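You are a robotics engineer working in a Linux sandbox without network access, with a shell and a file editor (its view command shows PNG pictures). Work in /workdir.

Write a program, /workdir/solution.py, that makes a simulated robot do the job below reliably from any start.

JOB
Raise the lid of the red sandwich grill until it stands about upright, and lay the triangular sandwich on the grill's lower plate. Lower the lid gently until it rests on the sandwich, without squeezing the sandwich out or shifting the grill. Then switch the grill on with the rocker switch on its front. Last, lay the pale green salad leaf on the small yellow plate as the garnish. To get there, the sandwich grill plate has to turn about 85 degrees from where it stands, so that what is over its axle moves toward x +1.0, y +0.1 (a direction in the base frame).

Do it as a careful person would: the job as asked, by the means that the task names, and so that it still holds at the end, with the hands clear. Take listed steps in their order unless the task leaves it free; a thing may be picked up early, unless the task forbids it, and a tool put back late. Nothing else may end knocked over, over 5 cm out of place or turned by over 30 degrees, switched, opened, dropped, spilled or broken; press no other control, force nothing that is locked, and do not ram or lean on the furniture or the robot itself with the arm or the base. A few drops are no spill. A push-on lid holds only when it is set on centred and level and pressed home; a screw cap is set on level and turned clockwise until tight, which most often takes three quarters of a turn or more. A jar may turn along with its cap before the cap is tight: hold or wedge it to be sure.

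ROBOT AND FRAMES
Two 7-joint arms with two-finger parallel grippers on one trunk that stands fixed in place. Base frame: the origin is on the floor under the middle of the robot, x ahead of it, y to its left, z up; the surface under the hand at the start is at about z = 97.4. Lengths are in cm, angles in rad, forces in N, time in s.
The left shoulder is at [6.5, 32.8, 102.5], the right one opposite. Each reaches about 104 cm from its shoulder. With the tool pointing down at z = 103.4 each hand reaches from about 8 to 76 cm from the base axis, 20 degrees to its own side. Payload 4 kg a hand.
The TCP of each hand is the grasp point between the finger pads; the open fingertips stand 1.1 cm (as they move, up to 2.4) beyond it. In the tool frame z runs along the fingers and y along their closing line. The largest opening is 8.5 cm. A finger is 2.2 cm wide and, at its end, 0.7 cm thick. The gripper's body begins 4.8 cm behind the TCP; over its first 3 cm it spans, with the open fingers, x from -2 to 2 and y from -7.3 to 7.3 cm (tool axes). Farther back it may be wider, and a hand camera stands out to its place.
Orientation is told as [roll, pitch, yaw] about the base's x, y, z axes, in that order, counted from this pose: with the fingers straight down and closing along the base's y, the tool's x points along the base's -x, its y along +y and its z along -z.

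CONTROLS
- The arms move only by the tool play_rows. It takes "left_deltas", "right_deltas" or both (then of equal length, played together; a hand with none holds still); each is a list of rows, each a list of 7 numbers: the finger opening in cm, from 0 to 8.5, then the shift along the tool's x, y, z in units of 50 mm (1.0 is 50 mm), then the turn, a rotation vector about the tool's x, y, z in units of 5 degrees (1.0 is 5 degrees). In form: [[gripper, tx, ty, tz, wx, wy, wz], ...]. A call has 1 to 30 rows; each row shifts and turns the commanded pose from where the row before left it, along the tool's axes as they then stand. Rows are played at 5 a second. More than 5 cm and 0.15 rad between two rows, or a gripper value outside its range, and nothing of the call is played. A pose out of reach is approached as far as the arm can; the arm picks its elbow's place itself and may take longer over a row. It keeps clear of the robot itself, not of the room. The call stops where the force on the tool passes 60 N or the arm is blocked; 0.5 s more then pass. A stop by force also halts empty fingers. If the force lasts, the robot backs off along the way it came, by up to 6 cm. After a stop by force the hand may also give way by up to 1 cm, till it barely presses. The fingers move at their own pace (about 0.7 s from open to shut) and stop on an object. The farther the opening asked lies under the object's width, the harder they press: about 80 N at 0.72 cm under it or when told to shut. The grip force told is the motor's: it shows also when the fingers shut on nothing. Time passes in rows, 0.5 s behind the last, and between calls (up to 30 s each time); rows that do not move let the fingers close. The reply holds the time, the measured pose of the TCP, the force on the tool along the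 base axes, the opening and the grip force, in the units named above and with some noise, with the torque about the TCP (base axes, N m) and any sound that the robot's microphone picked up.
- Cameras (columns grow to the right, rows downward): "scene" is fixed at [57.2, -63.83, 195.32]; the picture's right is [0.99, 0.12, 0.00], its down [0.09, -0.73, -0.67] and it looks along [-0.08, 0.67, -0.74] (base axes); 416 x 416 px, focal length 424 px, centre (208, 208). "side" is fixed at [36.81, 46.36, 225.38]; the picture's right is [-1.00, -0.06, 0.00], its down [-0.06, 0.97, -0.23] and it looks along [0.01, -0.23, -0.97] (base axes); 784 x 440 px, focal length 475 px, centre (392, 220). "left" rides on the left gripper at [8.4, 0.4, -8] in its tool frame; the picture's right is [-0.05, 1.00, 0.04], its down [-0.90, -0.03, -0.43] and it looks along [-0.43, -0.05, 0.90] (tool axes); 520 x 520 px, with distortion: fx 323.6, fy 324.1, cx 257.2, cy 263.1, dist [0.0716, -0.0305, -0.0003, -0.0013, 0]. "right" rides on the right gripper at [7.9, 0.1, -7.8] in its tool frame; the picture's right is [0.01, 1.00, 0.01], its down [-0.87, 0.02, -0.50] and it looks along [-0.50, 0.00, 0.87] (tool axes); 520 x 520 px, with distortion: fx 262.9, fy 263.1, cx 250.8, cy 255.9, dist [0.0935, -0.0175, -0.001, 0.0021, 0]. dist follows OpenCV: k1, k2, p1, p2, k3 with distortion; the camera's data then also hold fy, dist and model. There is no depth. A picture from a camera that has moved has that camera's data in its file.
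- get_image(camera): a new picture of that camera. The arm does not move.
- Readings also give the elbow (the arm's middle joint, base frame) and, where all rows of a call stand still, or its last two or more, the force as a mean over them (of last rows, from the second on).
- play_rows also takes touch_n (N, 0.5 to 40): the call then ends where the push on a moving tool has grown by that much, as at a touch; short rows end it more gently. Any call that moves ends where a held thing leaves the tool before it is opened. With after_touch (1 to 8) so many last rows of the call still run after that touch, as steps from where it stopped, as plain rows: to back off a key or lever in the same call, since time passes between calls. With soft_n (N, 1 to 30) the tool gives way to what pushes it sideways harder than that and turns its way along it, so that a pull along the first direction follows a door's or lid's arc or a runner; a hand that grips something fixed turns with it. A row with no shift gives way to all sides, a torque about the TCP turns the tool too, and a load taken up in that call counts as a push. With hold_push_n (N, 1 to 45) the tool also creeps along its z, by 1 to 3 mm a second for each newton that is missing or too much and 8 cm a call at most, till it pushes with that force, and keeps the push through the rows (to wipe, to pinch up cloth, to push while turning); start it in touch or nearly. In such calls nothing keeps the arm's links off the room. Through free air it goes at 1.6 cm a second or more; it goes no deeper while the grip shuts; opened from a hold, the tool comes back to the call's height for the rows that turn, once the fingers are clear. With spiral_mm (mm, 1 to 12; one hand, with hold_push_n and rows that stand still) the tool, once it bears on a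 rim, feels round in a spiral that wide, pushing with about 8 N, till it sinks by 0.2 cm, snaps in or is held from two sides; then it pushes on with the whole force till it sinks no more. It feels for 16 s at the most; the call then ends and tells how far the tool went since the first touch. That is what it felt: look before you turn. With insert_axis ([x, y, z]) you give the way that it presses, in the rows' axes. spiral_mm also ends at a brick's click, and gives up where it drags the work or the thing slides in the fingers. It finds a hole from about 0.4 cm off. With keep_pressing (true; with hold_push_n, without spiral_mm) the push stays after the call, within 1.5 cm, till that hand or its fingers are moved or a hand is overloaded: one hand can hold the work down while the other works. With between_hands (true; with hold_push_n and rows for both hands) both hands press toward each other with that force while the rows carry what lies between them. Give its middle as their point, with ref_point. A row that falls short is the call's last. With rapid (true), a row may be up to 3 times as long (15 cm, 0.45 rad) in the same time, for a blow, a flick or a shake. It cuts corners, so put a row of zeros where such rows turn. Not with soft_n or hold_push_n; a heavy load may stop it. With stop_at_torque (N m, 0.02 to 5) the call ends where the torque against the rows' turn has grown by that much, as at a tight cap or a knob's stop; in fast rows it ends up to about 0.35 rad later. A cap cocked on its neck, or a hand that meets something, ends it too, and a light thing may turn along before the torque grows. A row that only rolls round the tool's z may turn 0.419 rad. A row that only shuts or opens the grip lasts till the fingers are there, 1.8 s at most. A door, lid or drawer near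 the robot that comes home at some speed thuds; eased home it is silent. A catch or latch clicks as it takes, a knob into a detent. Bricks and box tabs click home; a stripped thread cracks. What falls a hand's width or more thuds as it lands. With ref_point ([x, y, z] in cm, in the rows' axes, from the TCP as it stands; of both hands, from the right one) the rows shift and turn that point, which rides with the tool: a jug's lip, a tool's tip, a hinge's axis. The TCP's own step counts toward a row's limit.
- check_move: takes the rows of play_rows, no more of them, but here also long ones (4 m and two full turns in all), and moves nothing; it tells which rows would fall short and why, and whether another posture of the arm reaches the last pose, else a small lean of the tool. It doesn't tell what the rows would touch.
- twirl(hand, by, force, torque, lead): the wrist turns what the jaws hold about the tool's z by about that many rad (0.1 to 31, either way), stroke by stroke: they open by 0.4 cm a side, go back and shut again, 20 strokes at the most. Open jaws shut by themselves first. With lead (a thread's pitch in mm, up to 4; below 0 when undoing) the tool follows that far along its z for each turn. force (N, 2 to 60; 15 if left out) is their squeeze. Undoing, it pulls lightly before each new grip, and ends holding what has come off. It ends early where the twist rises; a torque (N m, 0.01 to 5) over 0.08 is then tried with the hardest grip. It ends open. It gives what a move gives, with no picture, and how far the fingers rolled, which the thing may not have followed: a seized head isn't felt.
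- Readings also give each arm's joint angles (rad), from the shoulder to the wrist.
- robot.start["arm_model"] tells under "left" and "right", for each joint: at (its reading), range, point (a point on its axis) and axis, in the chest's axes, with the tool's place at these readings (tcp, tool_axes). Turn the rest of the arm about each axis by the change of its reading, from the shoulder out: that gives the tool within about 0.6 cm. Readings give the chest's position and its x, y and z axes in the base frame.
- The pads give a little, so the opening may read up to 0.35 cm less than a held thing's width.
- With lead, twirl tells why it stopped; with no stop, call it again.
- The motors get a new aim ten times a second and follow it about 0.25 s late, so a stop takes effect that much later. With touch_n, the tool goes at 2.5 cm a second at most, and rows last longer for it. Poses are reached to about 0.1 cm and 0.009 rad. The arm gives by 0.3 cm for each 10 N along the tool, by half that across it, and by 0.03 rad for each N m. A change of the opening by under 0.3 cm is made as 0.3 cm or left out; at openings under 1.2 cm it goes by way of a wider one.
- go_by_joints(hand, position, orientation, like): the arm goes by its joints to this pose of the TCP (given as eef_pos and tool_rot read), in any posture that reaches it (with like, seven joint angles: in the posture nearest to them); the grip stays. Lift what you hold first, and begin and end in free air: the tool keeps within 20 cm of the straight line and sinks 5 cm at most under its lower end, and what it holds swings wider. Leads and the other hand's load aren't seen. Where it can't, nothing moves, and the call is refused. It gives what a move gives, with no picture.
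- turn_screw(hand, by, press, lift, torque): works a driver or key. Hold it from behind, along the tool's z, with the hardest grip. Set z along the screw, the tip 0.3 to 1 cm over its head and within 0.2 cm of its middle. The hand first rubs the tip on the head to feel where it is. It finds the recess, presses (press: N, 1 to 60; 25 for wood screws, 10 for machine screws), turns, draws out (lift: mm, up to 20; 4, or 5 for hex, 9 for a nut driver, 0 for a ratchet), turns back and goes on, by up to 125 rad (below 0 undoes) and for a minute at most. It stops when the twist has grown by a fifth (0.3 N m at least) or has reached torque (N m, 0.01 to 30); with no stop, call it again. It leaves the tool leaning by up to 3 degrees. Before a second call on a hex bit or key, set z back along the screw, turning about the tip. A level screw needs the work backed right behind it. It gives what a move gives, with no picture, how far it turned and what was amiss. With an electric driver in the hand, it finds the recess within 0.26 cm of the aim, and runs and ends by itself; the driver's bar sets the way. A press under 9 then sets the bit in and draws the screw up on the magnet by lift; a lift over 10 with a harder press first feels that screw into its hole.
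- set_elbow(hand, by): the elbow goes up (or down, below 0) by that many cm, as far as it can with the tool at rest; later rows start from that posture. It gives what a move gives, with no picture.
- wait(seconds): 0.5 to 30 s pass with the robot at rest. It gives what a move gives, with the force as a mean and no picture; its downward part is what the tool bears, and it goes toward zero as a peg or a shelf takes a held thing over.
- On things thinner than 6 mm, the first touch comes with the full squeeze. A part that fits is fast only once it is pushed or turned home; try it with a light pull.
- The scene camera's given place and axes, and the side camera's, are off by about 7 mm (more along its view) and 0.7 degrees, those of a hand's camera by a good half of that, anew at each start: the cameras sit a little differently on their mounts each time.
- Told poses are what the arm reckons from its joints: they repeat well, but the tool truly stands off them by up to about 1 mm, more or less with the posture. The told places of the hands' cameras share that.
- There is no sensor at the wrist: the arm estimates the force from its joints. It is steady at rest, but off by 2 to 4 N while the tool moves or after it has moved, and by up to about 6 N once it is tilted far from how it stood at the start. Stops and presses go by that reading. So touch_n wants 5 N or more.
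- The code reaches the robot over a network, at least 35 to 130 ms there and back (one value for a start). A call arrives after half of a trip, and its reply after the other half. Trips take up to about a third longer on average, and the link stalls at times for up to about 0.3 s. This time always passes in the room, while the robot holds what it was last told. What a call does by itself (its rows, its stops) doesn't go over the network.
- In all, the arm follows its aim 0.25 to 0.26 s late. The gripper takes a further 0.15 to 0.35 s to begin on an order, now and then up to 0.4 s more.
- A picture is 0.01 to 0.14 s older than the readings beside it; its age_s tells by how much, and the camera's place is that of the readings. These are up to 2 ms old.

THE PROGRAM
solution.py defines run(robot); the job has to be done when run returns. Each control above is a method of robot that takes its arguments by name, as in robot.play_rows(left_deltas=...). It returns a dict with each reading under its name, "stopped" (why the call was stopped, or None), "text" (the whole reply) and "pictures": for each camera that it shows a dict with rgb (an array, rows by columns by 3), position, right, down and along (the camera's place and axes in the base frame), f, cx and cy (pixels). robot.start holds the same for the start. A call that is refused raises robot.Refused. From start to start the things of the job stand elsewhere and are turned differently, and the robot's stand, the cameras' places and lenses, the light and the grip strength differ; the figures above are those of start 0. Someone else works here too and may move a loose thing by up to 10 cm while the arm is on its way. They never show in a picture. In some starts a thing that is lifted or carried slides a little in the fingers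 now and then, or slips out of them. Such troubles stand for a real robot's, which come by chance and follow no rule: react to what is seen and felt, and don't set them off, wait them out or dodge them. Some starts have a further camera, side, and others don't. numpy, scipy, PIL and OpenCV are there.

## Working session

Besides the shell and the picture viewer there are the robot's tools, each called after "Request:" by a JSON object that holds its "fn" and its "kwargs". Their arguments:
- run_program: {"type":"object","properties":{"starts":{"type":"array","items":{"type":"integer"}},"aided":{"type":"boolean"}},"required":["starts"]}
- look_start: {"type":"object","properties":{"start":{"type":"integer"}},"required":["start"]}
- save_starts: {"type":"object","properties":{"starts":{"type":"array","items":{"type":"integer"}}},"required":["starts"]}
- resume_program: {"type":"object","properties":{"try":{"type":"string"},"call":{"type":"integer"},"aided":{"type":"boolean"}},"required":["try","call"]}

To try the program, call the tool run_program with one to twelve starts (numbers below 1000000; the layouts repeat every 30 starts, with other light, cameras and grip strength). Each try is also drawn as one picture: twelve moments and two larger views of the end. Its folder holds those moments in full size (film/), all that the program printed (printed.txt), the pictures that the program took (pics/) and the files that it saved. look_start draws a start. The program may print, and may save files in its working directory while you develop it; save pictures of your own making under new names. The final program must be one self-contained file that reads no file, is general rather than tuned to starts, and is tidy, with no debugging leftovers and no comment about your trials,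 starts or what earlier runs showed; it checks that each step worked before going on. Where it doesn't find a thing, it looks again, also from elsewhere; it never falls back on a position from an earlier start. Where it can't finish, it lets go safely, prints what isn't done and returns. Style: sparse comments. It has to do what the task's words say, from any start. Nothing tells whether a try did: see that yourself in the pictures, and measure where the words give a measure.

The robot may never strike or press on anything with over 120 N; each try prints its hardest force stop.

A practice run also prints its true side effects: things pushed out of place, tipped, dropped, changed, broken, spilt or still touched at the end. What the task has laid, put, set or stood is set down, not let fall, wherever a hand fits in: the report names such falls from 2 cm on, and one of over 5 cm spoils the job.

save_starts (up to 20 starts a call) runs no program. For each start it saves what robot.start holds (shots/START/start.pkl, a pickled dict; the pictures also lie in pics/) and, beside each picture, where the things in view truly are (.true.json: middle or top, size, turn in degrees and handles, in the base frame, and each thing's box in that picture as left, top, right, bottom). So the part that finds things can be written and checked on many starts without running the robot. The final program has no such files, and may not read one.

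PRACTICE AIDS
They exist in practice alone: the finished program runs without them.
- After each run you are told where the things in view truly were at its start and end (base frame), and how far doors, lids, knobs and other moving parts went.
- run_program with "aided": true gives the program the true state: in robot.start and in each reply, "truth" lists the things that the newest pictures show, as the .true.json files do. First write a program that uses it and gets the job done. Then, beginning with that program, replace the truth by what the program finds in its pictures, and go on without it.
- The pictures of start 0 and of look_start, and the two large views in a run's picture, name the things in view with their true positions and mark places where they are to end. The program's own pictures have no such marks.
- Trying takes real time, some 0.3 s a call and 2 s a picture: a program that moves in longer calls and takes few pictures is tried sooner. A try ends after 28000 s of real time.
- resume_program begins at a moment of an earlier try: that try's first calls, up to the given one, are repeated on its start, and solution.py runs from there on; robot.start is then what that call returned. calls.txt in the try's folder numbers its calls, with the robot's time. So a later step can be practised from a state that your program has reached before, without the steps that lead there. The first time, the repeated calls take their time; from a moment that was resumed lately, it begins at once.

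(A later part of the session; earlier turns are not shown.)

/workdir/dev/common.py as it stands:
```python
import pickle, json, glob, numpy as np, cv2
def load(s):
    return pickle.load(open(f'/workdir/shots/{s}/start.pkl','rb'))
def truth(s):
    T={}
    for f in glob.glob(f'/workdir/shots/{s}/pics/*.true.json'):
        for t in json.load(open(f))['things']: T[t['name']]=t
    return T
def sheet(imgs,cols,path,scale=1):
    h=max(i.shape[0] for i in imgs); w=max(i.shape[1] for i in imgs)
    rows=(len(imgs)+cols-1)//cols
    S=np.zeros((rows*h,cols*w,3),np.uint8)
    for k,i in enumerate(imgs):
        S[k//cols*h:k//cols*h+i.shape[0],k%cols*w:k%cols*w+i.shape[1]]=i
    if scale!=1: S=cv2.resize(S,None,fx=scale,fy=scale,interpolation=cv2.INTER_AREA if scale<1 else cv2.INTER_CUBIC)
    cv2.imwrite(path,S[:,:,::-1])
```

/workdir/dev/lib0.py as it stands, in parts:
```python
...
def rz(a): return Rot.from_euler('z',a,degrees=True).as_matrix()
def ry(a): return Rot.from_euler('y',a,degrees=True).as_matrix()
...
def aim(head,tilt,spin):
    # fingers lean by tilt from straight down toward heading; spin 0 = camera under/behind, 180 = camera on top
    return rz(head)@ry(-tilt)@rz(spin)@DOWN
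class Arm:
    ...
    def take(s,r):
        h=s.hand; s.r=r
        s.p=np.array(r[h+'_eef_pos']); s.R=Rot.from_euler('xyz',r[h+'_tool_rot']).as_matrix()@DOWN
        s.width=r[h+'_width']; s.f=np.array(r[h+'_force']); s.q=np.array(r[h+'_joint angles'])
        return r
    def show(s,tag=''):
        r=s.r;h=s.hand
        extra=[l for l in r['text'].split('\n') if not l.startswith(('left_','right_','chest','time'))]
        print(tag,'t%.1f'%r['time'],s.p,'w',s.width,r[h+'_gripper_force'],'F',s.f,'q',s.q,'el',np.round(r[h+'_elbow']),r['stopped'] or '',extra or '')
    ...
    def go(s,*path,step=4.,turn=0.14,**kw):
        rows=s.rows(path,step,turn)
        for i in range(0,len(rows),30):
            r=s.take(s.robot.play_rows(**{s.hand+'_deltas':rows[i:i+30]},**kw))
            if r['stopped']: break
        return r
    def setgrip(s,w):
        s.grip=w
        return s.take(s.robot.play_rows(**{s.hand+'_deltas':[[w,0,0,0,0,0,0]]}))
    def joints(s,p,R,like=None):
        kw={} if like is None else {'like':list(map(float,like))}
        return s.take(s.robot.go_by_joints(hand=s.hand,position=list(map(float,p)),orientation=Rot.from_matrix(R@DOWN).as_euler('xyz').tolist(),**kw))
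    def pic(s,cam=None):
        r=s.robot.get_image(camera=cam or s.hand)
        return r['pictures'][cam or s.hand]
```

```bash
cd /workdir/runs/003_start0; cut -c1-600 printed.txt; cat calls.txt | cut -c1-150 | head -8; ls . pics | head -40
```

```text
['Refused', 'start']
time: 2.4
left_eef_pos: [37.07, 33.06, 128.03]
left_tool_rot: [0.0, 0.003, -0.002]
left_force: [-1.4, -0.2, -0.3]
left_moment: [0.02, -0.42, -0.03]
left_width: 8.51
left_gripper_force: 0.1
left_joint angles: [2.101, -0.124, 1.95, 1.04, 0.127, 2.056, 3.054]
left_elbow: [9.52, 36.2, 144.28]
left hand out of reach, approached as far as the arm can: row 5 (row 5: joint 6, 7 at its end (1 is at the shoulder); short by 2.0 cm and 0.0 rad)
right_eef_pos: [37.35, -33.54, 112.97]
right_tool_rot: [-0.002, -0.003, -0.002]
right_force: [0.2, 1.2, -0.3]
right_moment: [-0.3, 0.03, -0.06]
right_width: 8.51
right_gripper_force: 0.1
right_joint angles: [2.039, -0.731, 1.045, 1.618, 0.654, 1.874, 2.236]
right_elbow: [19.2, -57.3, 134.2]
left joints allow a turn about the tool's z of: [0.0, -6.109]
chest position: [0.0, 0.01, 102.48]
chest axes: [[1.0, 0.0, 0.0], [0.0, 1.0, 0.0], [0.0, 0.0, 1.0]]
dict_keys(['stopped', 'text', 'time', 'left_eef_pos', 'left_tool_rot', 'left_force', 'left_moment', 'left_width', 'left_gripper_force', 'left_joint angles', 'left_elbow', 'left hand out of reach, approached as far as the arm can', 'right_eef_pos', 'right_tool_rot', 'right_force', 'right_moment', 'right_width', 'right_gripper_force', 'right_joint angles', 'right_elbow', "left joints allow a turn about the tool's z of", 'chest position', 'chest axes', 'truth', 'pictures']) []
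spin30 t3.8 [ 37.03  33.05 128.26] w 8.51 0.1 F [-0.8 -0.2 -0.9] q [ 2.45 -0.07  2.44  1.03  0.05  2.05  3.02] el [  9.  33. 144.]  ['left hand out of reach, approached as far as the arm can: row 2 (row 2: joint 6, 7 at its end (1 is at the shoulder); short by 0.7 cm and 0.14 rad)', "left joints allow a turn about the tool's z of: [0.0, -6.109]"]
spin0 t4.7 [ 37.01  32.69 128.43] w 8.51 0.0 F [ 0.5 -0.8 -0.5] q [ 2.45 -0.07  2.43  1.03  0.05  2.05  3.03] el [  9.  33. 144.]  ['left hand out of reach, approached as far as the arm can: row 1 (row 1: joint 6, 7 at its end (1 is at the shoulder); short by 3.1 cm and 0.122 rad)', "left joints allow a turn about the tool's z of: [0.0, -6.109]"]
mid t5.8 [ 37.01  29.14 128.51] w 8.51 0.2 F [-0.4 -0.3  0. ] q [ 2.5  -0.08  2.34  1.02  0.07  2.05  2.92] el [  9.  33. 144.]  ['left hand out of reach, approached as far as the arm can: row 2 (row 2: joint 6 at its end (1 is at the shoulder); short by 3.6 cm and 0.017 rad)', "left joints allow a turn about the tool's z of: [0.175, -5.934]"]
tilt30 t7.3 [ 36.93  15.14 129.88] w 8.51 0.2 F [-1.1  2.6 -0.7] q [ 2.6   0.32  2.36  1.31 -0.08  1.55  2.85] el [ -5.  25. 142.]  ["left joints allow a turn about the tool's z of: [0.349, -6.283]"]
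tilt60 t8.9 [ 37.03  14.89 124.97] w 8.51 0.0 F [-1.   3.1 -1.6] q [ 2.76  0.74  2.56  1.97 -0.19  0.76  2.91] el [-20.  21. 133.]  ["left joints allow a turn about the tool's z of: [0.524, -1.571]"]
tilt60 t10.5 [ 37.    27.23 125.13] w 8.51 0.1 F [0.  4.  0.3] q [ 3.06  0.69  3.    2.07 -0.02  0.72  3.07] el [-21.  29. 135.]  ['left hand out of reach, approached as far as the arm can: row 4 (row 4: joint 1, 7 at its end (1 is at the shoulder); short by 2.7 cm and 0.0 rad)', "left joints allow a turn about the tool's z of: [0.0, -2.618]"]
near t12.2 [ 45.11  15.05 114.94] w 8.51 0.2 F [-1.   2.7  1.2] q [2.71 0.11 2.24 1.72 0.18 1.04 2.6 ] el [  2.  29. 144.]  ["left joints allow a turn about the tool's z of: [0.524, -3.84]"]
switch t13.8 [ 47.     7.98 110.07] w 8.51 0.1 F [-0.4  3.2  1.7] q [ 2.9  -0.17  1.97  1.79  0.77  1.    1.91] el [ 13.  33. 144.]  ["left joints allow a turn about the tool's z of: [1.396, -5.061]"]
leaf t15.6 [ 47.02   8.02 109.97] w 8.51 0.0 F [ 1.8 -0.9 -0.5] q [ 3.04 -0.6   1.95  1.2   0.56  1.67  2.19] el [ 29.  34. 137.]  ["left joints allow a turn about the tool's z of: [1.222, -5.236]"]
sand t19.7 [ 40.09  49.93 112.02] w 8.51 0.1 F [ 0.8 -0.1 -0.1] q [ 1.69 -0.62  1.41  1.47  0.62  1.75  2.95] el [ 10.  57. 137.]  ["left joints allow a turn about the tool's z of: [0.349, -6.283]"]
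side t25.4 [ 39.96  20.05 119.92] w 8.51 0.1 F [-1.5  3.6 -0.7] q [ 0.49 -0.33 -0.29  1.97  0.67  0.98  0.45] el [ -6.  40. 142.]  ["left joints allow a turn about the tool's z of: [2.793, -4.887]"]
side t26.7 [ 47.03  18.96 110.97] w 8.51 0.1 F [-0.7  4.1 -0.6] q [ 0.39 -0.11 -0.32  2.11  0.95  0.7   0.15] el [  2.  35. 144.]  ["left joints allow a turn about the tool's z of: [2.967, -3.316]"]
 t28.2 [ 36.99 -30.04 125.11] w 8.51 0.1 F [-0.3  1.7 -0.6] q [ 2.08 -0.42  1.26  1.18  0.45  2.05  2.51] el [ 15. -47. 141.]  ["right joints allow a turn about the tool's z of: [6.109, -0.524]"]
 t30.9 [ 39.97 -19.93 119.95] w 8.51 0.0 F [ 1.4  0.8 -1. ] q [ 2.28 -1.11  0.58  1.7   0.87  1.64  2.99] el [ 31. -61. 122.]  ["right joints allow a turn about the tool's z of: [6.283, -0.349]"]
{'stopped': None, 'text': 'left hand would fall short: row 3 (row 3: joint 6, 7 at its end (1 is at the shoulder); short by 0.2 cm and 2.356 rad; another posture of the arm reaches the last pose)', 'left hand would fall short': 'row 3 (row 3: joint 6, 7 at its end (1 is at the shoulder); short by 0.2 cm and 2.356 rad; another posture of the arm reaches the last pose)', 'truth': [{'name': 'sandwich grill plate', 'centre': [69.9, 21.1, 107.4], 'handles': [[52.9, 19.5, 106.5]], 'moves': 'turns', 'axis': [-0.09, 1.0, 0.0], 'pivot': [84.9, 22.4, 105.0], 'now': -0.0, 'shut_open': [0.0, 100.0]}, {'na
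1 2.4 s play_rows
2 3.8 s play_rows
3 4.7 s play_rows
4 4.8 s get_image
5 5.8 s play_rows
6 5.9 s get_image
7 7.3 s play_rows
8 7.5 s get_image
.:
calls.txt
film
film.png
pics
printed.txt
solution.py

pics:
000_left.json
000_left.png
000_right.json
000_right.png
000_scene.json
000_scene.png
000_side.json
000_side.png
004_left.json
004_left.png
007_left.json
007_left.png
009_left.json
009_left.png
011_left.json
011_left.png
013_left.json
013_left.png
016_left.json
016_left.png
018_left.json
018_left.png
020_left.json
020_left.png
023_left.json
023_left.png
026_left.json
026_left.png
028_left.json
028_left.png
032_right.json
```

```bash
cd /workdir/dev; cat >> common.py <<'E'
import os
def loadpic(png):
    p=json.load(open(png[:-4]+'.json'))
    for k in ['position','right','down','along','dist']:
        if k in p: p[k]=np.array(p[k],float)
    p['rgb']=cv2.imread(png)[:,:,::-1].copy(); p['name']=os.path.basename(png)[:-4]
    return p
def label(im,t):
    im=im.copy(); cv2.putText(im,str(t),(5,18),0,0.55,(0,255,255),2); return im
E
cat > sh.py <<'E'
import sys
from common import *
cols=int(sys.argv[1]); sc=float(sys.argv[2])
sheet([label(cv2.imread(f)[:,:,::-1],f.split('/')[-3].split('_')[-1]+' '+os.path.basename(f)[:-4]) for f in sys.argv[3:]],cols,'/workdir/pics/s.png',sc)
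E
cd ../runs/003_start0/pics; ls *.png; python3 /workdir/dev/sh.py 3 1 $PWD/{007,009,011,016,018,020,023,028}_left.png $PWD/032_right.png
```

```text
000_left.png
000_right.png
000_scene.png
000_side.png
004_left.png
007_left.png
009_left.png
011_left.png
013_left.png
016_left.png
018_left.png
020_left.png
023_left.png
026_left.png
028_left.png
032_right.png
033_scene.png
```

View /workdir/pics/s.png

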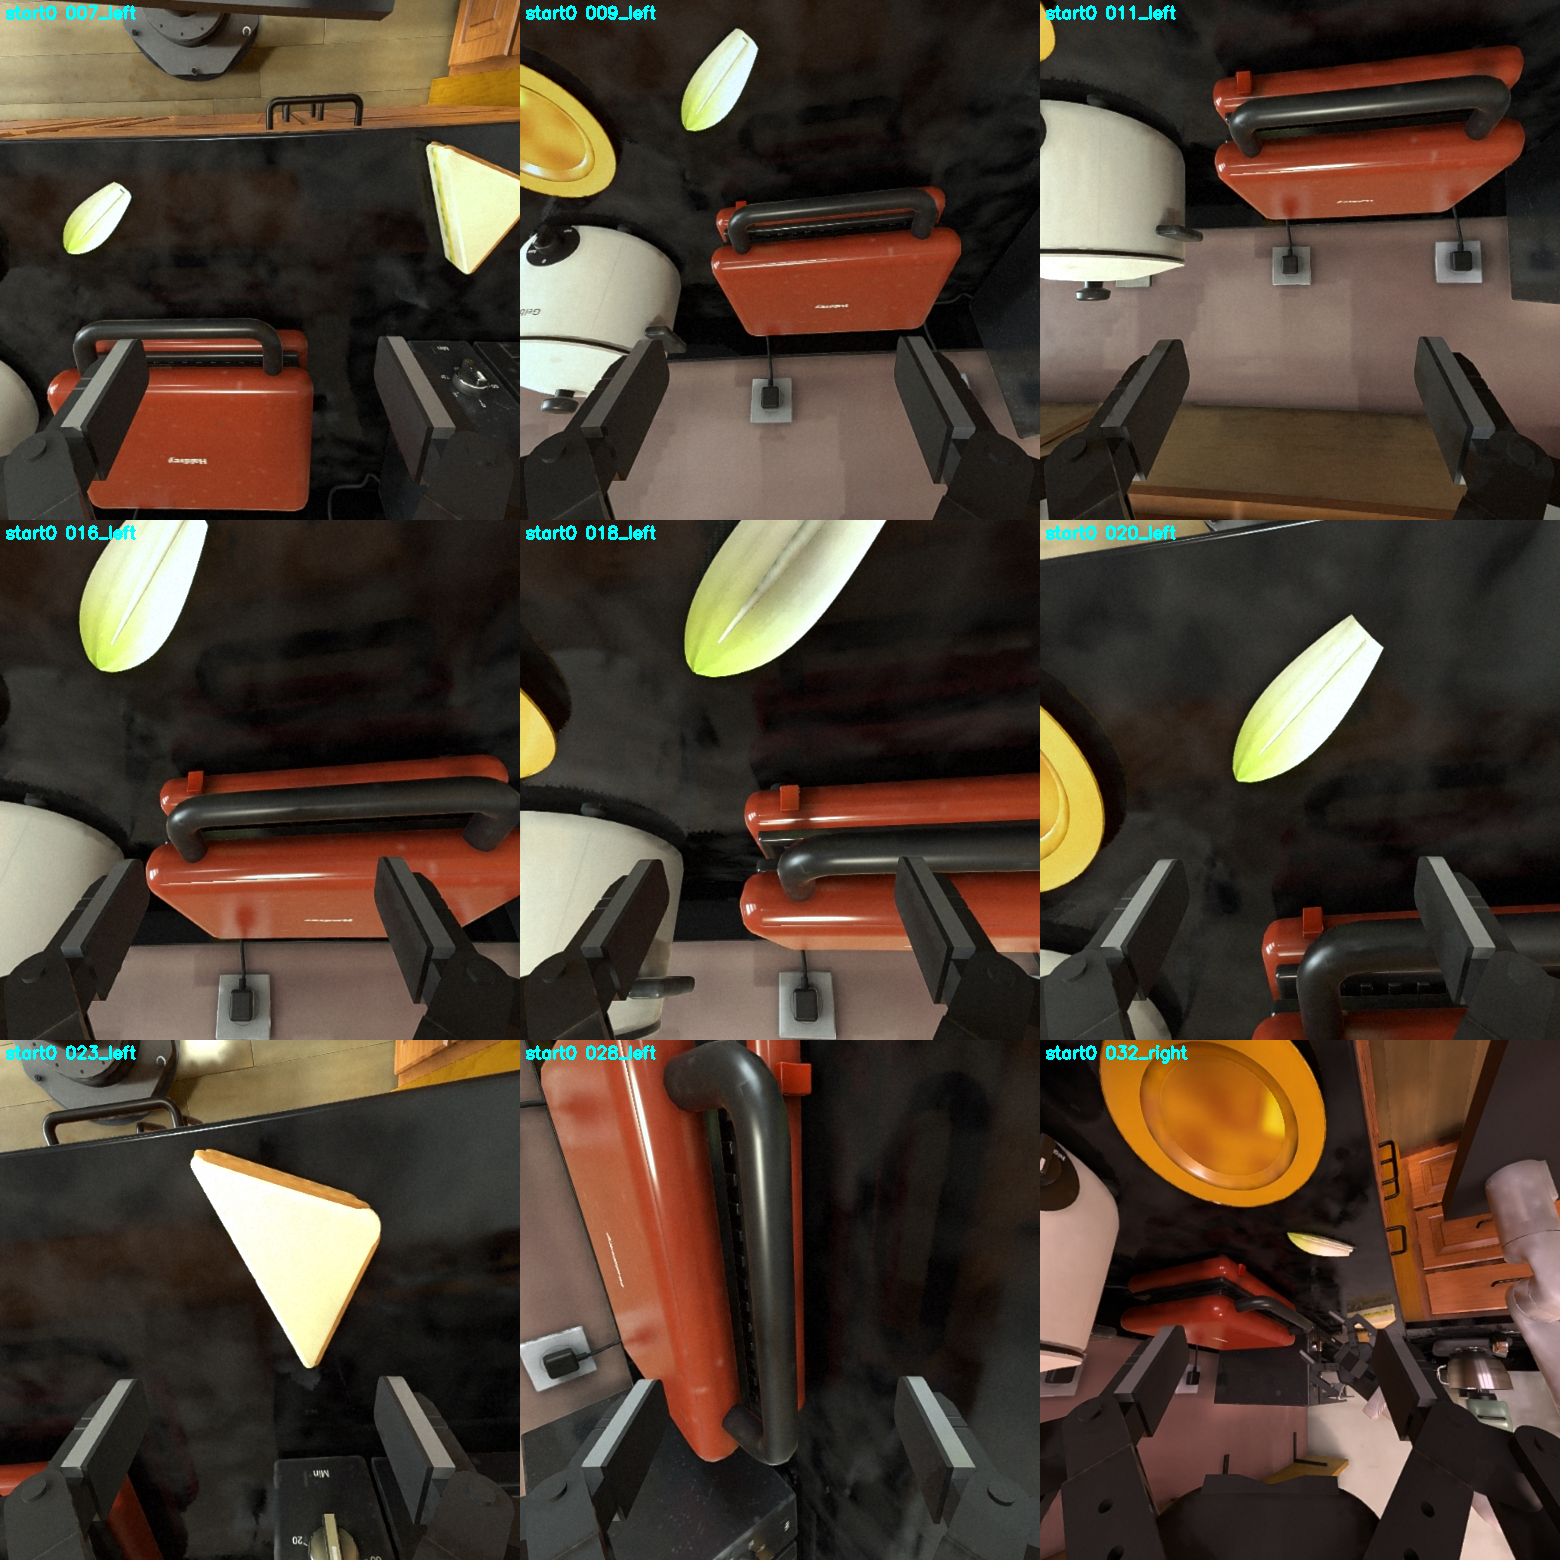

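```bash
cd /workdir/dev; cat >> common.py <<'E'
np.set_printoptions(precision=2,suppress=True,linewidth=200)
def gframe(s):
    "origin on the counter under the grill's middle, x toward the hinge, scale"
    T=truth(s%30); l=T['sandwich grill plate']
    h=np.array(l['handles'][0]); p=np.array(l['pivot']); d=(p-h)[:2]; k=np.linalg.norm(d)/32.13; d/=np.linalg.norm(d)
    R=np.array([[d[0],-d[1],0],[d[1],d[0],0],[0,0,1]])
    o=p-R@np.array([12.55,0,7.6])*k; o[2]=T['sandwich']['foot_top_z'][0]
    return o,R,k
def proj(p,X):
    X=np.atleast_2d(X)-p['position']; z=X@p['along']; x=X@p['right']/z; y=X@p['down']/z
    if 'dist' in p:
        k1,k2,p1,p2,k3=p['dist']; r=x*x+y*y; g=1+k1*r+k2*r*r+k3*r**3
        x,y=x*g+2*p1*x*y+p2*(r+2*x*x),y*g+p1*(r+2*y*y)+2*p2*x*y
    return np.c_[p['cx']+p['f']*x,p['cy']+p.get('fy',p['f'])*y]
def ray(p,uv):
    uv=np.array(uv,float).reshape(-1,1,2)
    K=np.array([[p['f'],0,p['cx']],[0,p.get('fy',p['f']),p['cy']],[0,0,1]])
    n=cv2.undistortPoints(uv,K,np.array(p.get('dist',np.zeros(5)),float)).reshape(-1,2)
    d=n[:,:1]*p['right']+n[:,1:]*p['down']+p['along']
    return d/np.linalg.norm(d,axis=1)[:,None]
def tri(rs):
    A=sum(np.eye(3)-np.outer(d,d) for o,d in rs); b=sum((np.eye(3)-np.outer(d,d))@o for o,d in rs)
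    X=np.linalg.solve(A,b); return X,[round(float(np.linalg.norm(np.cross(X-o,d))),2) for o,d in rs]
E
python3 -c "
from common import *
for s in range(30):
    o,R,k=gframe(s); T=truth(s)
    f=lambda n:((np.array(T[n]['centre'])-o)@R/k).round(1) if n in T else None
    print(s,'k%.3f %.1f'%(k,o[2]/k),f('sandwich grill switch'),f('rice cooker'),f('toaster oven timer dial'),f('sandwich'),f('endive leaf'),f('used plate'),f('rice cup'),f('bread roll'))
names=set()
for s in range(40): names|=set(truth(s))
print(names)
sheet([cv2.resize(load(s)['pictures']['scene']['rgb'][:208],None,fx=2,fy=2,interpolation=cv2.INTER_CUBIC) for s in [1,3,9,13,23,18]],2,'/workdir/pics/s.png')
"
```

```text
0 k1.000 97.4 [-14.6 -11.7   3. ] [ -0.4 -40.6  10.2] [-13.1  34.1  10. ] [-32.1  34.7   2.4] [-30.2 -10.8   0.8] [-27.8 -33.8   1.1] [-27.  -51.4   4.6] None
1 k0.978 97.0 [-14.6 -11.8   3. ] [ -0.2 -40.6  10.1] [-13.3  34.    9.9] [-28.    9.3   2.4] [-22.5  -4.3   0.7] [-28.2 -28.    1. ] [-33.5 -50.4   4.5] [-26.   55.1   2.5]
2 k0.881 98.4 [-14.6 -11.7   3. ] [ -0.2 -40.5  10.1] [-13.2  33.9  10. ] [-33.8  35.5   2.4] [-31.4   0.8   0.7] [-31.  -27.2   1. ] [-29.7 -50.3   4.5] [-32.5  64.8   2.5]
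3 k0.885 97.6 [-14.7 -11.8   2.9] [ -0.3 -40.7  10.2] [-13.2  34.    9.9] [-34.4  -4.3   2.4] [-31.7 -16.7   0.7] [-29.7 -35.6   1.1] [-27.3 -60.    4.5] None
4 k0.991 97.0 [-14.6 -11.8   3. ] [ -0.2 -40.6  10.2] [-13.2  34.   10. ] [-27.6  12.9   2.4] [-30.6 -12.7   0.7] [-30.1 -32.    1.1] [-22.8 -49.3   4.5] None
5 k0.876 97.5 [-14.6 -11.9   3. ] [ -0.1 -40.7  10.2] [-13.3  34.1  10. ] [-30.1  38.4   2.4] [-25.8  -9.9   0.7] [-28.3 -32.3   1. ] [-30.8 -60.1   4.6] [-30.3  58.7   2.5]
6 k0.881 97.3 [-14.6 -11.8   3. ] [ -0.2 -40.6  10.1] [-13.2  33.9  10. ] [-30.9  -0.8   2.4] [-34.6 -12.9   0.7] [-28.6 -34.9   1. ] [-29.1 -59.9   4.5] None
7 k0.882 96.4 [-14.6 -11.6   3.1] [ -0.4 -40.4  10.2] [-13.1  34.   10. ] [-27.5  38.7   2.5] [-25.    0.6   0.8] [-30.3 -35.    1. ] [-24.3 -51.3   4.6] [-30.9  56.9   2.5]
8 k0.901 97.4 [-14.6 -11.7   3. ] [ -0.3 -40.6  10.2] [-13.1  34.1  10. ] [-25.7  22.7   2.4] [-22.5 -11.9   0.8] [-29.6 -37.3   1.1] [-23.4 -53.4   4.6] None
9 k0.904 96.7 [-14.6 -11.7   3. ] [ -0.3 -40.5  10.2] [-13.1  34.   10.1] [-22.2  38.2   2.4] [-34.6  -8.7   0.8] [-30.7 -33.4   1. ] [-30.7 -51.4   4.5] [-34.8  62.6   2.5]
10 k0.875 97.1 [-14.6 -11.8   3. ] [ -0.4 -40.6  10.2] [-13.1  34.1  10.1] [-19.1  31.1   2.4] [-31.   -7.8   0.7] [-31.7 -29.6   1. ] [-32.7 -52.1   4.6] [-24.8  67.9   2.5]
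11 k0.986 97.9 [-14.6 -11.8   2.9] [ -0.3 -40.6  10.1] [-13.2  34.    9.9] [-33.5  20.    2.3] [-34.9 -13.    0.6] [-27.1 -30.6   1. ] [-22.1 -53.8   4.5] None
12 k0.910 97.0 [-14.5 -11.7   3. ] [ -0.3 -40.5  10.2] [-13.2  34.   10. ] [-23.1  23.1   2.4] [-30.2  -0.9   0.8] [-29.  -38.8   1.1] [-27.5 -58.6   4.6] None
13 k0.969 97.3 [-14.6 -11.8   3. ] [ -0.3 -40.6  10.2] [-13.2  34.   10. ] [-25.3   6.    2.5] [-30.1 -10.8   0.7] [-25.4 -32.9   1. ] [-31.2 -53.5   4.5] [-22.5  55.9   2.6]
14 k0.968 98.6 [-14.6 -11.7   3. ] [ -0.3 -40.7  10.1] [-13.2  34.1  10. ] [-21.1  27.1   2.4] [-31.8   4.4   0.6] [-27.  -32.    0.9] [-32.3 -53.9   4.5] [-23.1  59.8   2.5]
15 k0.978 98.3 [-14.6 -11.7   3. ] [ -0.4 -40.5  10.1] [-13.2  34.   10. ] [-30.6  32.9   2.4] [-37.7  -9.3   0.7] [-25.9 -30.5   1. ] [-22.4 -56.8   4.5] [-23.3  55.    2.5]
16 k0.994 97.5 None [ -0.3 -40.7  10.2] [-13.1  34.   10.1] [-24.8  30.4   2.4] [-28.4  -8.4   0.7] [-30.5 -28.3   1.1] [-32.4 -57.6   4.6] [-27.4  55.4   2.5]
17 k0.900 97.0 [-14.6 -11.7   3. ] [ -0.3 -40.6  10.1] [-13.2  34.   10. ] [-27.7  36.9   2.4] [-23.   -4.2   0.7] [-27.3 -30.9   1. ] [-24.8 -58.8   4.6] [-30.3  55.3   2.6]
18 k0.972 97.6 [-14.6 -11.8   3. ] [ -0.2 -40.7  10.2] [-13.2  34.1  10. ] [-20.3  31.7   2.4] [-33.4  -3.5   0.7] [-28.8 -35.9   1. ] [-22.8 -56.    4.5] [-25.3  64.5   2.5]
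19 k0.993 96.7 [-14.6 -11.8   3. ] [ -0.3 -40.5  10.2] [-13.1  34.1  10. ] [-31.   29.7   2.4] [-23.1 -12.8   0.8] [-27.9 -37.    1.1] [-30.5 -54.5   4.5] [-25.   67.1   2.5]
20 k0.977 98.1 [-14.6 -11.8   3. ] [ -0.2 -40.6  10.1] [-13.3  34.   10. ] [-24.7  22.3   2.5] [-29.3  -6.8   0.7] [-30.3 -34.8   1. ] [-24.9 -56.1   4.6] None
21 k0.993 96.7 [-14.6 -11.7   3. ] [ -0.3 -40.5  10.2] [-13.1  34.   10.1] [-29.    6.    2.4] [-29.4  -8.7   0.8] [-28.6 -35.7   1.1] [-26.4 -55.6   4.6] None
22 k0.912 98.1 [-14.6 -11.8   3. ] [ -0.3 -40.6  10.1] [-13.2  34.   10. ] [-34.9  32.9   2.4] [-32.8  -4.6   0.7] [-28.9 -29.5   1. ] [-30.6 -50.5   4.5] [-30.2  56.3   2.5]
23 k0.984 98.3 [-14.6 -11.8   2.9] [ -0.3 -40.7  10.2] [-13.1  34.1  10. ] [-19.3  26.7   2.3] [-28.4  -9.7   0.6] [-31.  -32.9   1. ] [-28.9 -49.8   4.6] None
24 k0.965 98.4 [-14.6 -11.7   3. ] [ -0.4 -40.5  10.2] [-13.1  34.   10. ] [-26.2  23.7   2.4] [-21.1  -8.1   0.7] [-27.8 -35.    1. ] [-22.8 -52.8   4.6] [-24.4  64.3   2.5]
25 k0.998 97.1 None [ -0.3 -40.7  10.1] [-13.2  34.1   9.9] [-29.9  31.8   2.4] [-35.    6.3   0.7] [-24.5 -36.3   1. ] [-26.  -54.8   4.5] None
26 k0.993 97.4 [-14.6 -11.7   2.9] [ -0.3 -40.6  10.1] [-13.1  34.   10. ] [-30.2  22.2   2.3] [-26.8  -4.    0.7] [-30.4 -31.2   1. ] [-22.7 -53.    4.5] [-30.4  61.5   2.4]
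27 k0.909 97.2 [-14.6 -11.7   2.9] [ -0.2 -40.4  10. ] [-13.1  34.    9.9] [-33.6   0.5   2.3] [-29.7 -15.2   0.7] [-30.3 -38.    1. ] [-31.9 -57.9   4.5] [-32.7  56.9   2.4]
28 k0.882 97.1 [-14.7 -11.8   2.9] [ -0.4 -40.7  10.2] [-13.1  34.   10.1] [-24.4  17.2   2.4] [-31.3  -2.1   0.8] [-28.4 -32.5   1.1] [-32.2 -52.8   4.5] [-24.5  55.    2.5]
29 k1.011 98.6 None [ -0.3 -40.6  10.2] [-13.1  34.   10. ] [-29.1  24.5   2.4] [-27.3  -4.6   0.7] [-29.6 -29.3   1.1] [-26.2 -47.2   4.5] [-29.2  65.5   2.5]
{'can cupboard drawer', 'endive leaf', 'sandwich', 'popping corn cup', 'sandwich grill switch', 'used plate', 'rice cooker lid', 'rice cooker', 'toaster oven door', 'rice cooker plug', 'toaster oven timer dial', 'popcorn bowl', 'sandwich grill', 'bread roll', 'sandwich grill plate', 'toaster oven temperature dial', 'rice cup', 'rice cooker heat dial'}
```

View /workdir/pics/s.png

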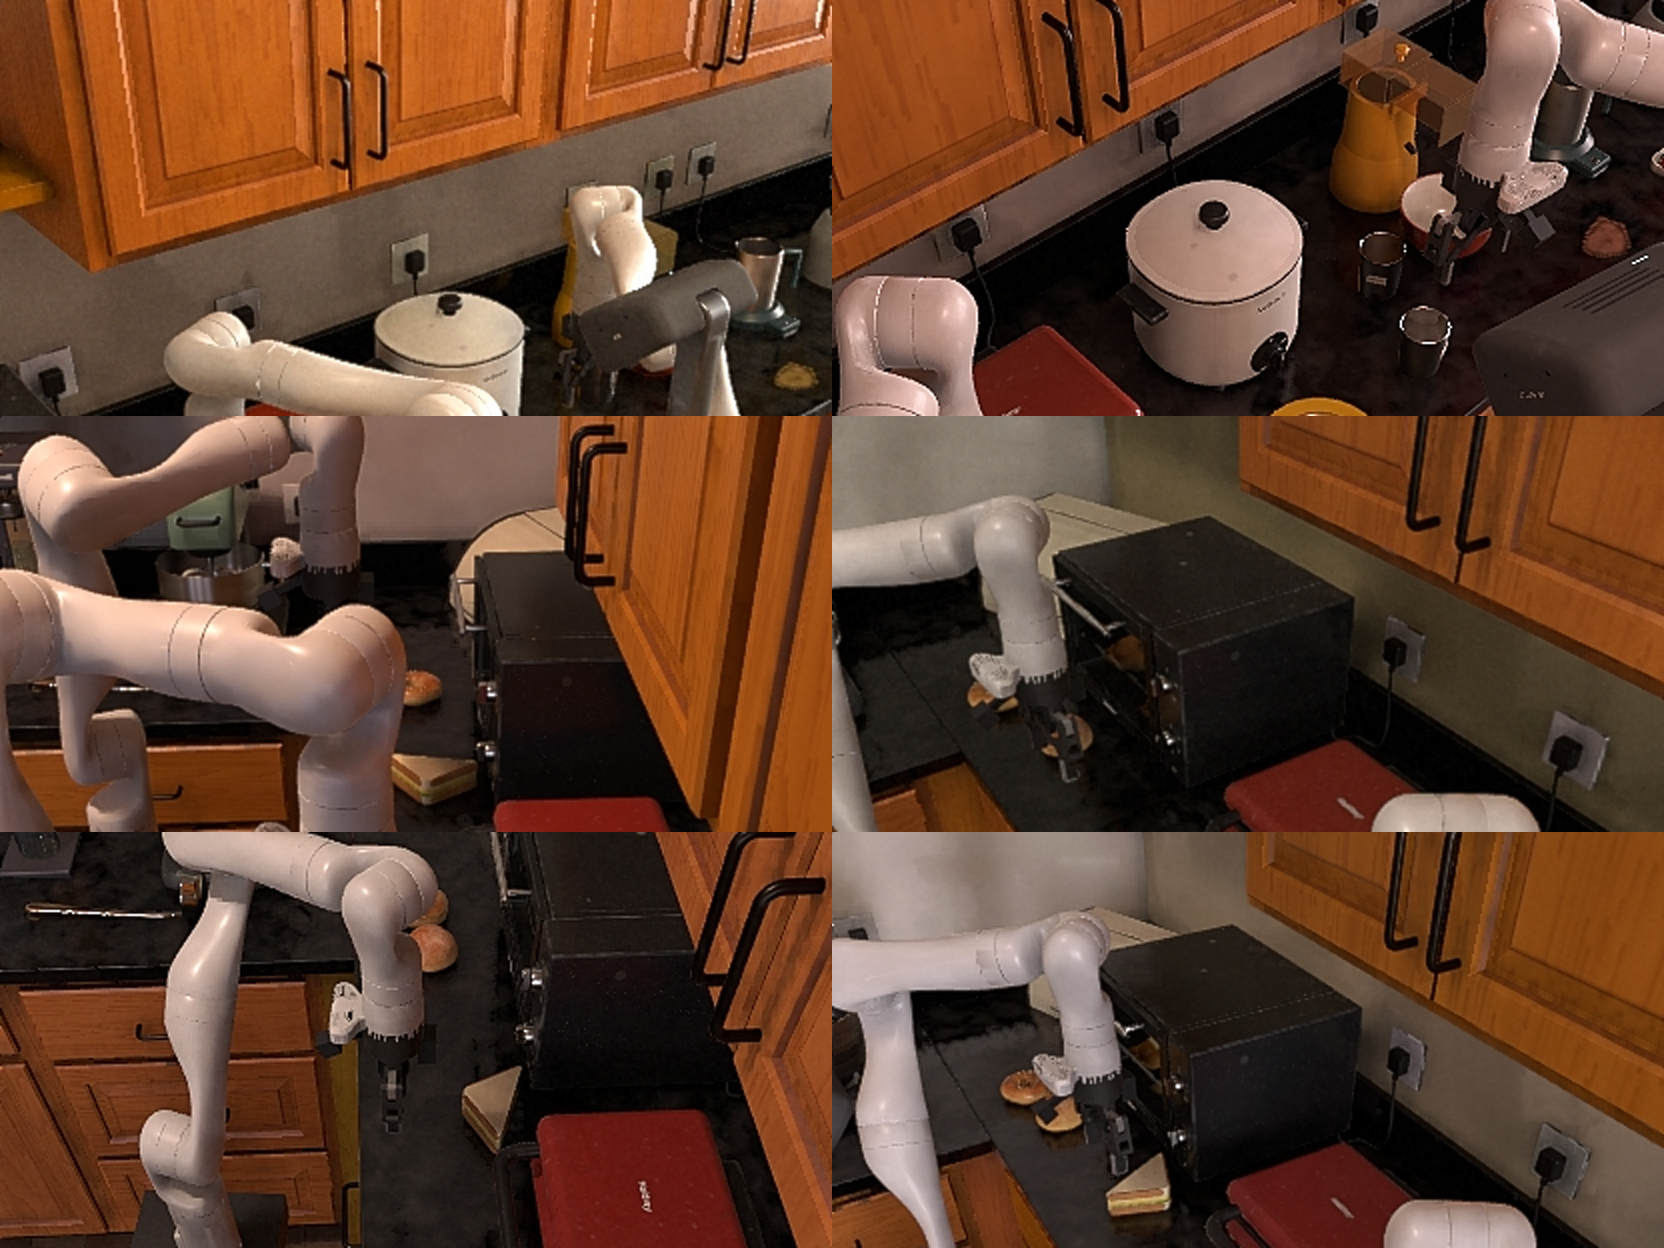

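```bash
cd /workdir/dev; python3 -c "
from common import *
def T(obs):
    rs=[]
    for s,u,v in obs:
        p=load(s)['pictures']['scene']; o,R,k=gframe(s)
        rs.append(((p['position']-o)@R/k, ray(p,[(u%832)/2,(v%416)/2])[0]@R))
    return tri(rs)
print('gap',T([(1,351,190),(3,1087,146),(13,1456,582),(18,1432,1000)]))
print('corner',T([(1,92,270),(13,1240,486),(18,1247,900)]))
print('handle',T([(1,384,155),(3,1123,108),(13,1461,547),(18,1433,967),(9,582,580),(23,716,1036)]))
print('oven',T([(13,1183,652),(18,1187,1075),(9,497,660)]))
o,R,k=gframe(0)
def T2(obs):
    rs=[]
    for n,u,v in obs:
        p=loadpic('/workdir/runs/003_start0/pics/%03d_left.png'%n)
        rs.append(((p['position']-o)@R/k, ray(p,[u%520,v%520])[0]@R))
    return tri(rs)
print('logo',T2([(7,188,461),(9,831,306),(11,1355,201),(16,330,918)]))
print('switch',T2([(11,1243,82),(16,196,781),(18,790,797),(20,1312,921)]))
p=loadpic('/workdir/runs/003_start0/pics/007_left.png')
for uv in [(5,138),(260,133),(500,129)]:
    d=ray(p,uv)[0]; X=p['position']+d*(o[2]-p['position'][2])/d[2]; print('edge',(X-o)@R)
p=loadpic('/workdir/runs/003_start0/pics/011_left.png')
for uv in [(260,410),(260,490),(260,510)]:
    d=ray(p,uv)[0]@R; c=(p['position']-o)@R; print('cup',[c+d*(x-c[0])/d[0] for x in (-8,-6,-4,22)])
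"

```

```text
gap (array([ -5.45, -16.02,  53.98]), [2.01, 2.1, 0.43, 0.72])
corner (array([-4.66, 23.06, 52.7 ]), [0.06, 0.66, 0.7])
handle (array([ -9.81, -19.25,  59.55]), [1.89, 2.65, 0.36, 0.85, 0.96, 0.45])
oven (array([-14.37,  23.95,  29.87]), [1.86, 2.34, 0.55])
logo (array([-2.14, -0.13, 12.22]), [0.04, 0.12, 0.08, 0.21])
switch (array([-14.77, -11.86,   2.33]), [0.04, 0.05, 0.03, 0.06])
edge [-40.54 -18.54   0.  ]
edge [-40.27  10.19   0.  ]
edge [-39.35  35.58   0.  ]
cup [array([-8.  , -7.37, 38.2 ]), array([-6.  , -7.67, 38.92]), array([-4.  , -7.96, 39.65]), array([ 22.  , -11.83,  49.09])]
cup [array([-8.  , -7.5 , 46.73]), array([-6.  , -7.81, 47.89]), array([-4.  , -8.11, 49.06]), array([ 22.  , -12.07,  64.21])]
cup [array([-8.  , -7.54, 48.78]), array([-6.  , -7.84, 50.06]), array([-4.  , -8.15, 51.33]), array([ 22.  , -12.12,  67.85])]
```

```bash
cd /workdir; cat >> dev/lib0.py <<'E'
def tr(r,name):
    for t in r['truth']:
        if t['name']==name: return t
def gframe(r):
    l=tr(r,'sandwich grill plate')
    h=np.array(l['handles'][0]); p=np.array(l['pivot']); k=np.linalg.norm(p-h)/32.165
    d=(p-h)[:2]; d/=np.linalg.norm(d)
    yaw=np.degrees(np.arctan2(d[1],d[0]))
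    return p-rz(yaw)@np.array([12.55,0,7.6])*k,yaw,k
E
cat dev/lib0.py > solution.py; cat >> solution.py <<'E'
def run(robot):
    L=Arm(robot,'left')
    o,yaw,k=gframe(robot.start); G=rz(yaw)
    bar=lambda th:o+k*G@(np.array([12.55,0,7.6])+ry(th)@np.array([-32.13,0,1.5]))
    def lid(): 
        t=tr(L.r,'sandwich grill plate'); return (t['now'],t['pivot'],(np.array(t['handles'][0])-L.p)@L.R) if t else None
    L.go((L.p+[0,0,8],L.R))
    L.joints([40,25,124],aim(0,25,90),[0,0,0,1.6,0,1.2,0]); L.show('canon')
    R=aim(yaw,42,90)
    L.go((bar(0)-8*R[:,2],R,5.5)); L.show('pre')
    L.go((bar(0),R),step=2); L.show('in'); L.pic()
    for w in [3,2.6,2.3,2.0]:
        L.setgrip(w); L.show('grip %s'%w)
    L.pic()
    prev=0
    for th in [2,10,20,30,40,50,60,70,80,85]:
        L.go(*[(bar(t),aim(yaw,np.interp(t,[0,25,85],[42,45,85]),90)) for t in np.linspace(prev,th,5)[1:]]); prev=th
        L.show('th %s'%th); print('     ',lid(),L.r['left_moment'])
    L.pic(); L.pic('scene')
    L.setgrip(4.5); L.show('open'); print(lid())
    L.take(robot.wait(seconds=2)); print(lid())
    L.go((L.p-12*L.R[:,2],L.R),step=2); L.show('back'); print(lid())
    L.take(robot.wait(seconds=2)); print(lid())
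    L.go((o+k*G@[-25,0,30],aim(yaw,45,90),8.5)); L.show(); L.pic()
    L.go((o+k*G@[-15,0,25],aim(yaw,15,90),8.5)); L.show(); L.pic()
    L.go((o+k*G@[-15,0,25],aim(yaw,15,0),8.5)); L.show(); L.pic()
    L.go((o+k*G@[-30,15,25],aim(yaw+20,45,0),8.5)); L.show(); L.pic()
    L.go((o+k*G@[-30,35,25],aim(yaw,25,90),8.5)); L.show(); L.pic()
    L.go((o+k*G@[-25,15,30],aim(yaw,25,90),8.5)); L.show(); L.pic()
    L.pic('scene')
E
```

```text
(no output)
```

Request:
{"fn": "run_program", "kwargs": {"starts": [0], "aided": true}}

```text
start 0: the program ran to its end; ended at 52 s after 39 calls; force stops 0; side effects: none; picture: runs/004_start0/film.png
truly, at the start (base frame, cm): sandwich grill plate middle [69.9, 21.1, 107.4], turned to -0.0 degrees (shut 0.0, open 100.0); sandwich middle [37.3, 52.9, 99.8], turned 25.0 degrees; sandwich grill switch middle [58.9, 8.3, 100.4], turned to -7.0 degrees (shut -7.0, open 7.0); endive leaf middle [43.3, 7.8, 98.2], turned -133.0 degrees; used plate middle [47.8, -14.9, 98.5], turned -123.0 degrees; rice cup middle [50.2, -32.4, 102.0], turned -136.0 degrees; toaster oven temperature dial middle [56.3, 54.0, 118.0], turned to 0.0 degrees (shut 0.0, open 270.0); toaster oven timer dial middle [56.3, 54.0, 107.4], turned to 0.0 degrees (shut 0.0, open 270.0); rice cooker heat dial middle [61.8, -20.4, 103.0], turned to 210.0 degrees (shut 210.0, open 0.0); can cupboard drawer middle [52.8, 37.2, 82.0], slid to 0.0 (shut 0.0, open 43.6); popping corn cup middle [68.8, -43.3, 102.0], turned -52.0 degrees; sandwich grill middle [72.4, 21.3, 101.0], turned -85.0 degrees; rice cooker lid middle [75.7, -19.2, 120.4], turned -85.0 degrees; rice cooker middle [75.7, -19.2, 107.6], turned -85.0 degrees
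truly, at the end (base frame, cm): sandwich grill plate middle [89.8, 22.8, 119.4], turned to 100.0 degrees (shut 0.0, open 100.0); sandwich middle [37.3, 52.9, 99.8], turned 25.0 degrees; second sandwich grill plate top [70.6, 21.1, 103.7], turned -85.0 degrees; endive leaf middle [43.3, 7.8, 98.2], turned -133.0 degrees; used plate middle [47.8, -14.9, 98.5], turned -123.0 degrees; rice cup middle [50.2, -32.4, 102.0], turned -136.0 degrees; toaster oven temperature dial middle [56.3, 54.0, 118.0], turned to 0.0 degrees (shut 0.0, open 270.0); rice cooker heat dial middle [61.8, -20.4, 103.0], turned to 210.0 degrees (shut 210.0, open 0.0); toaster oven timer dial middle [56.3, 54.0, 107.4], turned to 0.0 degrees (shut 0.0, open 270.0); popping corn cup middle [68.8, -43.3, 102.0], turned -52.0 degrees; sandwich grill middle [72.4, 21.3, 101.0], turned -85.0 degrees; rice cooker lid middle [75.7, -19.2, 120.4], turned -85.0 degrees; rice cooker middle [75.7, -19.2, 107.6], turned -85.0 degrees
truly, parts that move: sandwich grill plate turns from 0 (shut) to 100 (open) degrees: -0 at the start, -0 to 100 on the way, 100 at the end; sandwich grill switch turns from -7 (shut) to 7 (open) degrees: -7 at the start, -7 to -7 on the way, -7 at the end; toaster oven temperature dial turns from 0 (shut) to 270 (open) degrees: 0 at the start, 0 to 0 on the way, 0 at the end; toaster oven timer dial turns from 0 (shut) to 270 (open) degrees: 0 at the start, 0 to 0 on the way, 0 at the end; rice cooker heat dial turns from 210 (shut) to 0 (open) degrees: 210 at the start, 210 to 210 on the way, 210 at the end; can cupboard drawer slides from 0 (shut) to 436 (open) mm: 0 at the start, 0 to 0 on the way, 0 at the end; toaster oven door turns from 0 (shut) to 88 (open) degrees: -0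 at the start, -0 to -0 on the way, -0 at the end
5.  27. 143.]  ["left joints allow a turn about the tool's z of: [2.618, -5.061]"]
      (69.8, [84.9, 22.4, 105.0], array([-0.04,  0.  , -0.17])) [0.13, 0.67, -0.7]
th 80 t27.2 [ 80.82  22.01 136.89] w 2.27 29.7 F [-1.   0.8 -3.7] q [0.62 0.38 0.51 1.23 0.8  0.27 0.58] el [ 19.  24. 142.]  ["left joints allow a turn about the tool's z of: [2.793, -5.061]"]
      (79.8, [84.9, 22.4, 105.0], array([-0.  , -0.09, -0.14])) [0.22, 0.46, -0.58]
th 85 t28.6 [ 83.58  22.27 137.13] w 2.27 29.8 F [-0.5  2.5 -3.1] q [0.63 0.45 0.61 1.2  0.84 0.18 0.47] el [ 21.  22. 140.]  ["left joints allow a turn about the tool's z of: [2.793, -5.236]"]
      (84.8, [84.9, 22.4, 105.0], array([-0.04, -0.06, -0.08])) [0.15, 0.36, -0.88]
open t30.5 [ 83.55  22.28 137.17] w 4.56 0.0 F [-0.8  6.1 -0.1] q [0.64 0.46 0.62 1.2  0.84 0.17 0.47] el [ 22.  22. 140.]  ["left joints allow a turn about the tool's z of: [2.793, -5.236]"]
(100.0, [85.2, 22.4, 104.9], array([0.02, 0.37, 9.85]))
(100.0, [84.9, 22.4, 105.0], array([-0.01, -0.06,  8.4 ]))
back t35.1 [ 71.76  21.4  138.26] w 4.56 0.2 F [-0.3  7.  -1.1] q [1.34 0.28 1.26 1.54 1.12 0.18 0.16] el [ 10.  21. 143.]  ["left joints allow a turn about the tool's z of: [2.967, -5.411]"]
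(100.0, [84.9, 22.4, 105.0], array([ 0.47,  0.07, 20.27]))
(100.0, [84.9, 22.4, 105.0], array([ 0.42,  0.14, 20.24]))
 t39.7 [ 47.46  19.02 127.48] w 8.51 0.0 F [0.3 3.1 1. ] q [ 1.64 -0.23  0.71  1.56  0.81  1.32  0.55] el [  7.  42. 144.]  ["left joints allow a turn about the tool's z of: [2.793, -3.665]"]
 t42.1 [ 57.43  20.03 122.36] w 8.51 0.1 F [-1.1  0.3 -0.5] q [ 0.77  0.48  1.04  0.84 -0.44  1.75  1.49] el [ 21.  20. 140.]  ["left joints allow a turn about the tool's z of: [1.745, -4.712]"]
 t45.2 [ 57.46  19.83 122.36] w 8.51 0.1 F [0.5 0.9 0. ] q [ 0.67  0.43  0.73  0.84 -0.25  1.7   2.97] el [ 20.  23. 141.]  ["left joints allow a turn about the tool's z of: [0.175, -6.283]"]
 t47.4 [ 41.13  33.46 122.41] w 8.51 0.0 F [-1.3  2.8  1.2] q [ 0.91 -0.35  0.22  1.85  0.8   1.32  1.94] el [ -2.  45. 142.]  ["left joints allow a turn about the tool's z of: [1.222, -6.109]"]
 t50.2 [ 39.42  53.38 122.41] w 8.51 0.0 F [1.  0.6 0.3] q [ 0.85 -0.36  1.08  1.47  0.24  1.41  1.77] el [ -3.  44. 142.]  ["left joints allow a turn about the tool's z of: [2.094, -5.236]"]
 t52.1 [ 46.15  33.93 127.33] w 8.51 0.1 F [-1.3  1.6  1.7] q [ 0.84 -0.1   0.72  1.29  0.15  1.5   1.39] el [  4.  36. 144.]  ["left joints allow a turn about the tool's z of: [1.745, -4.363]"]
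```

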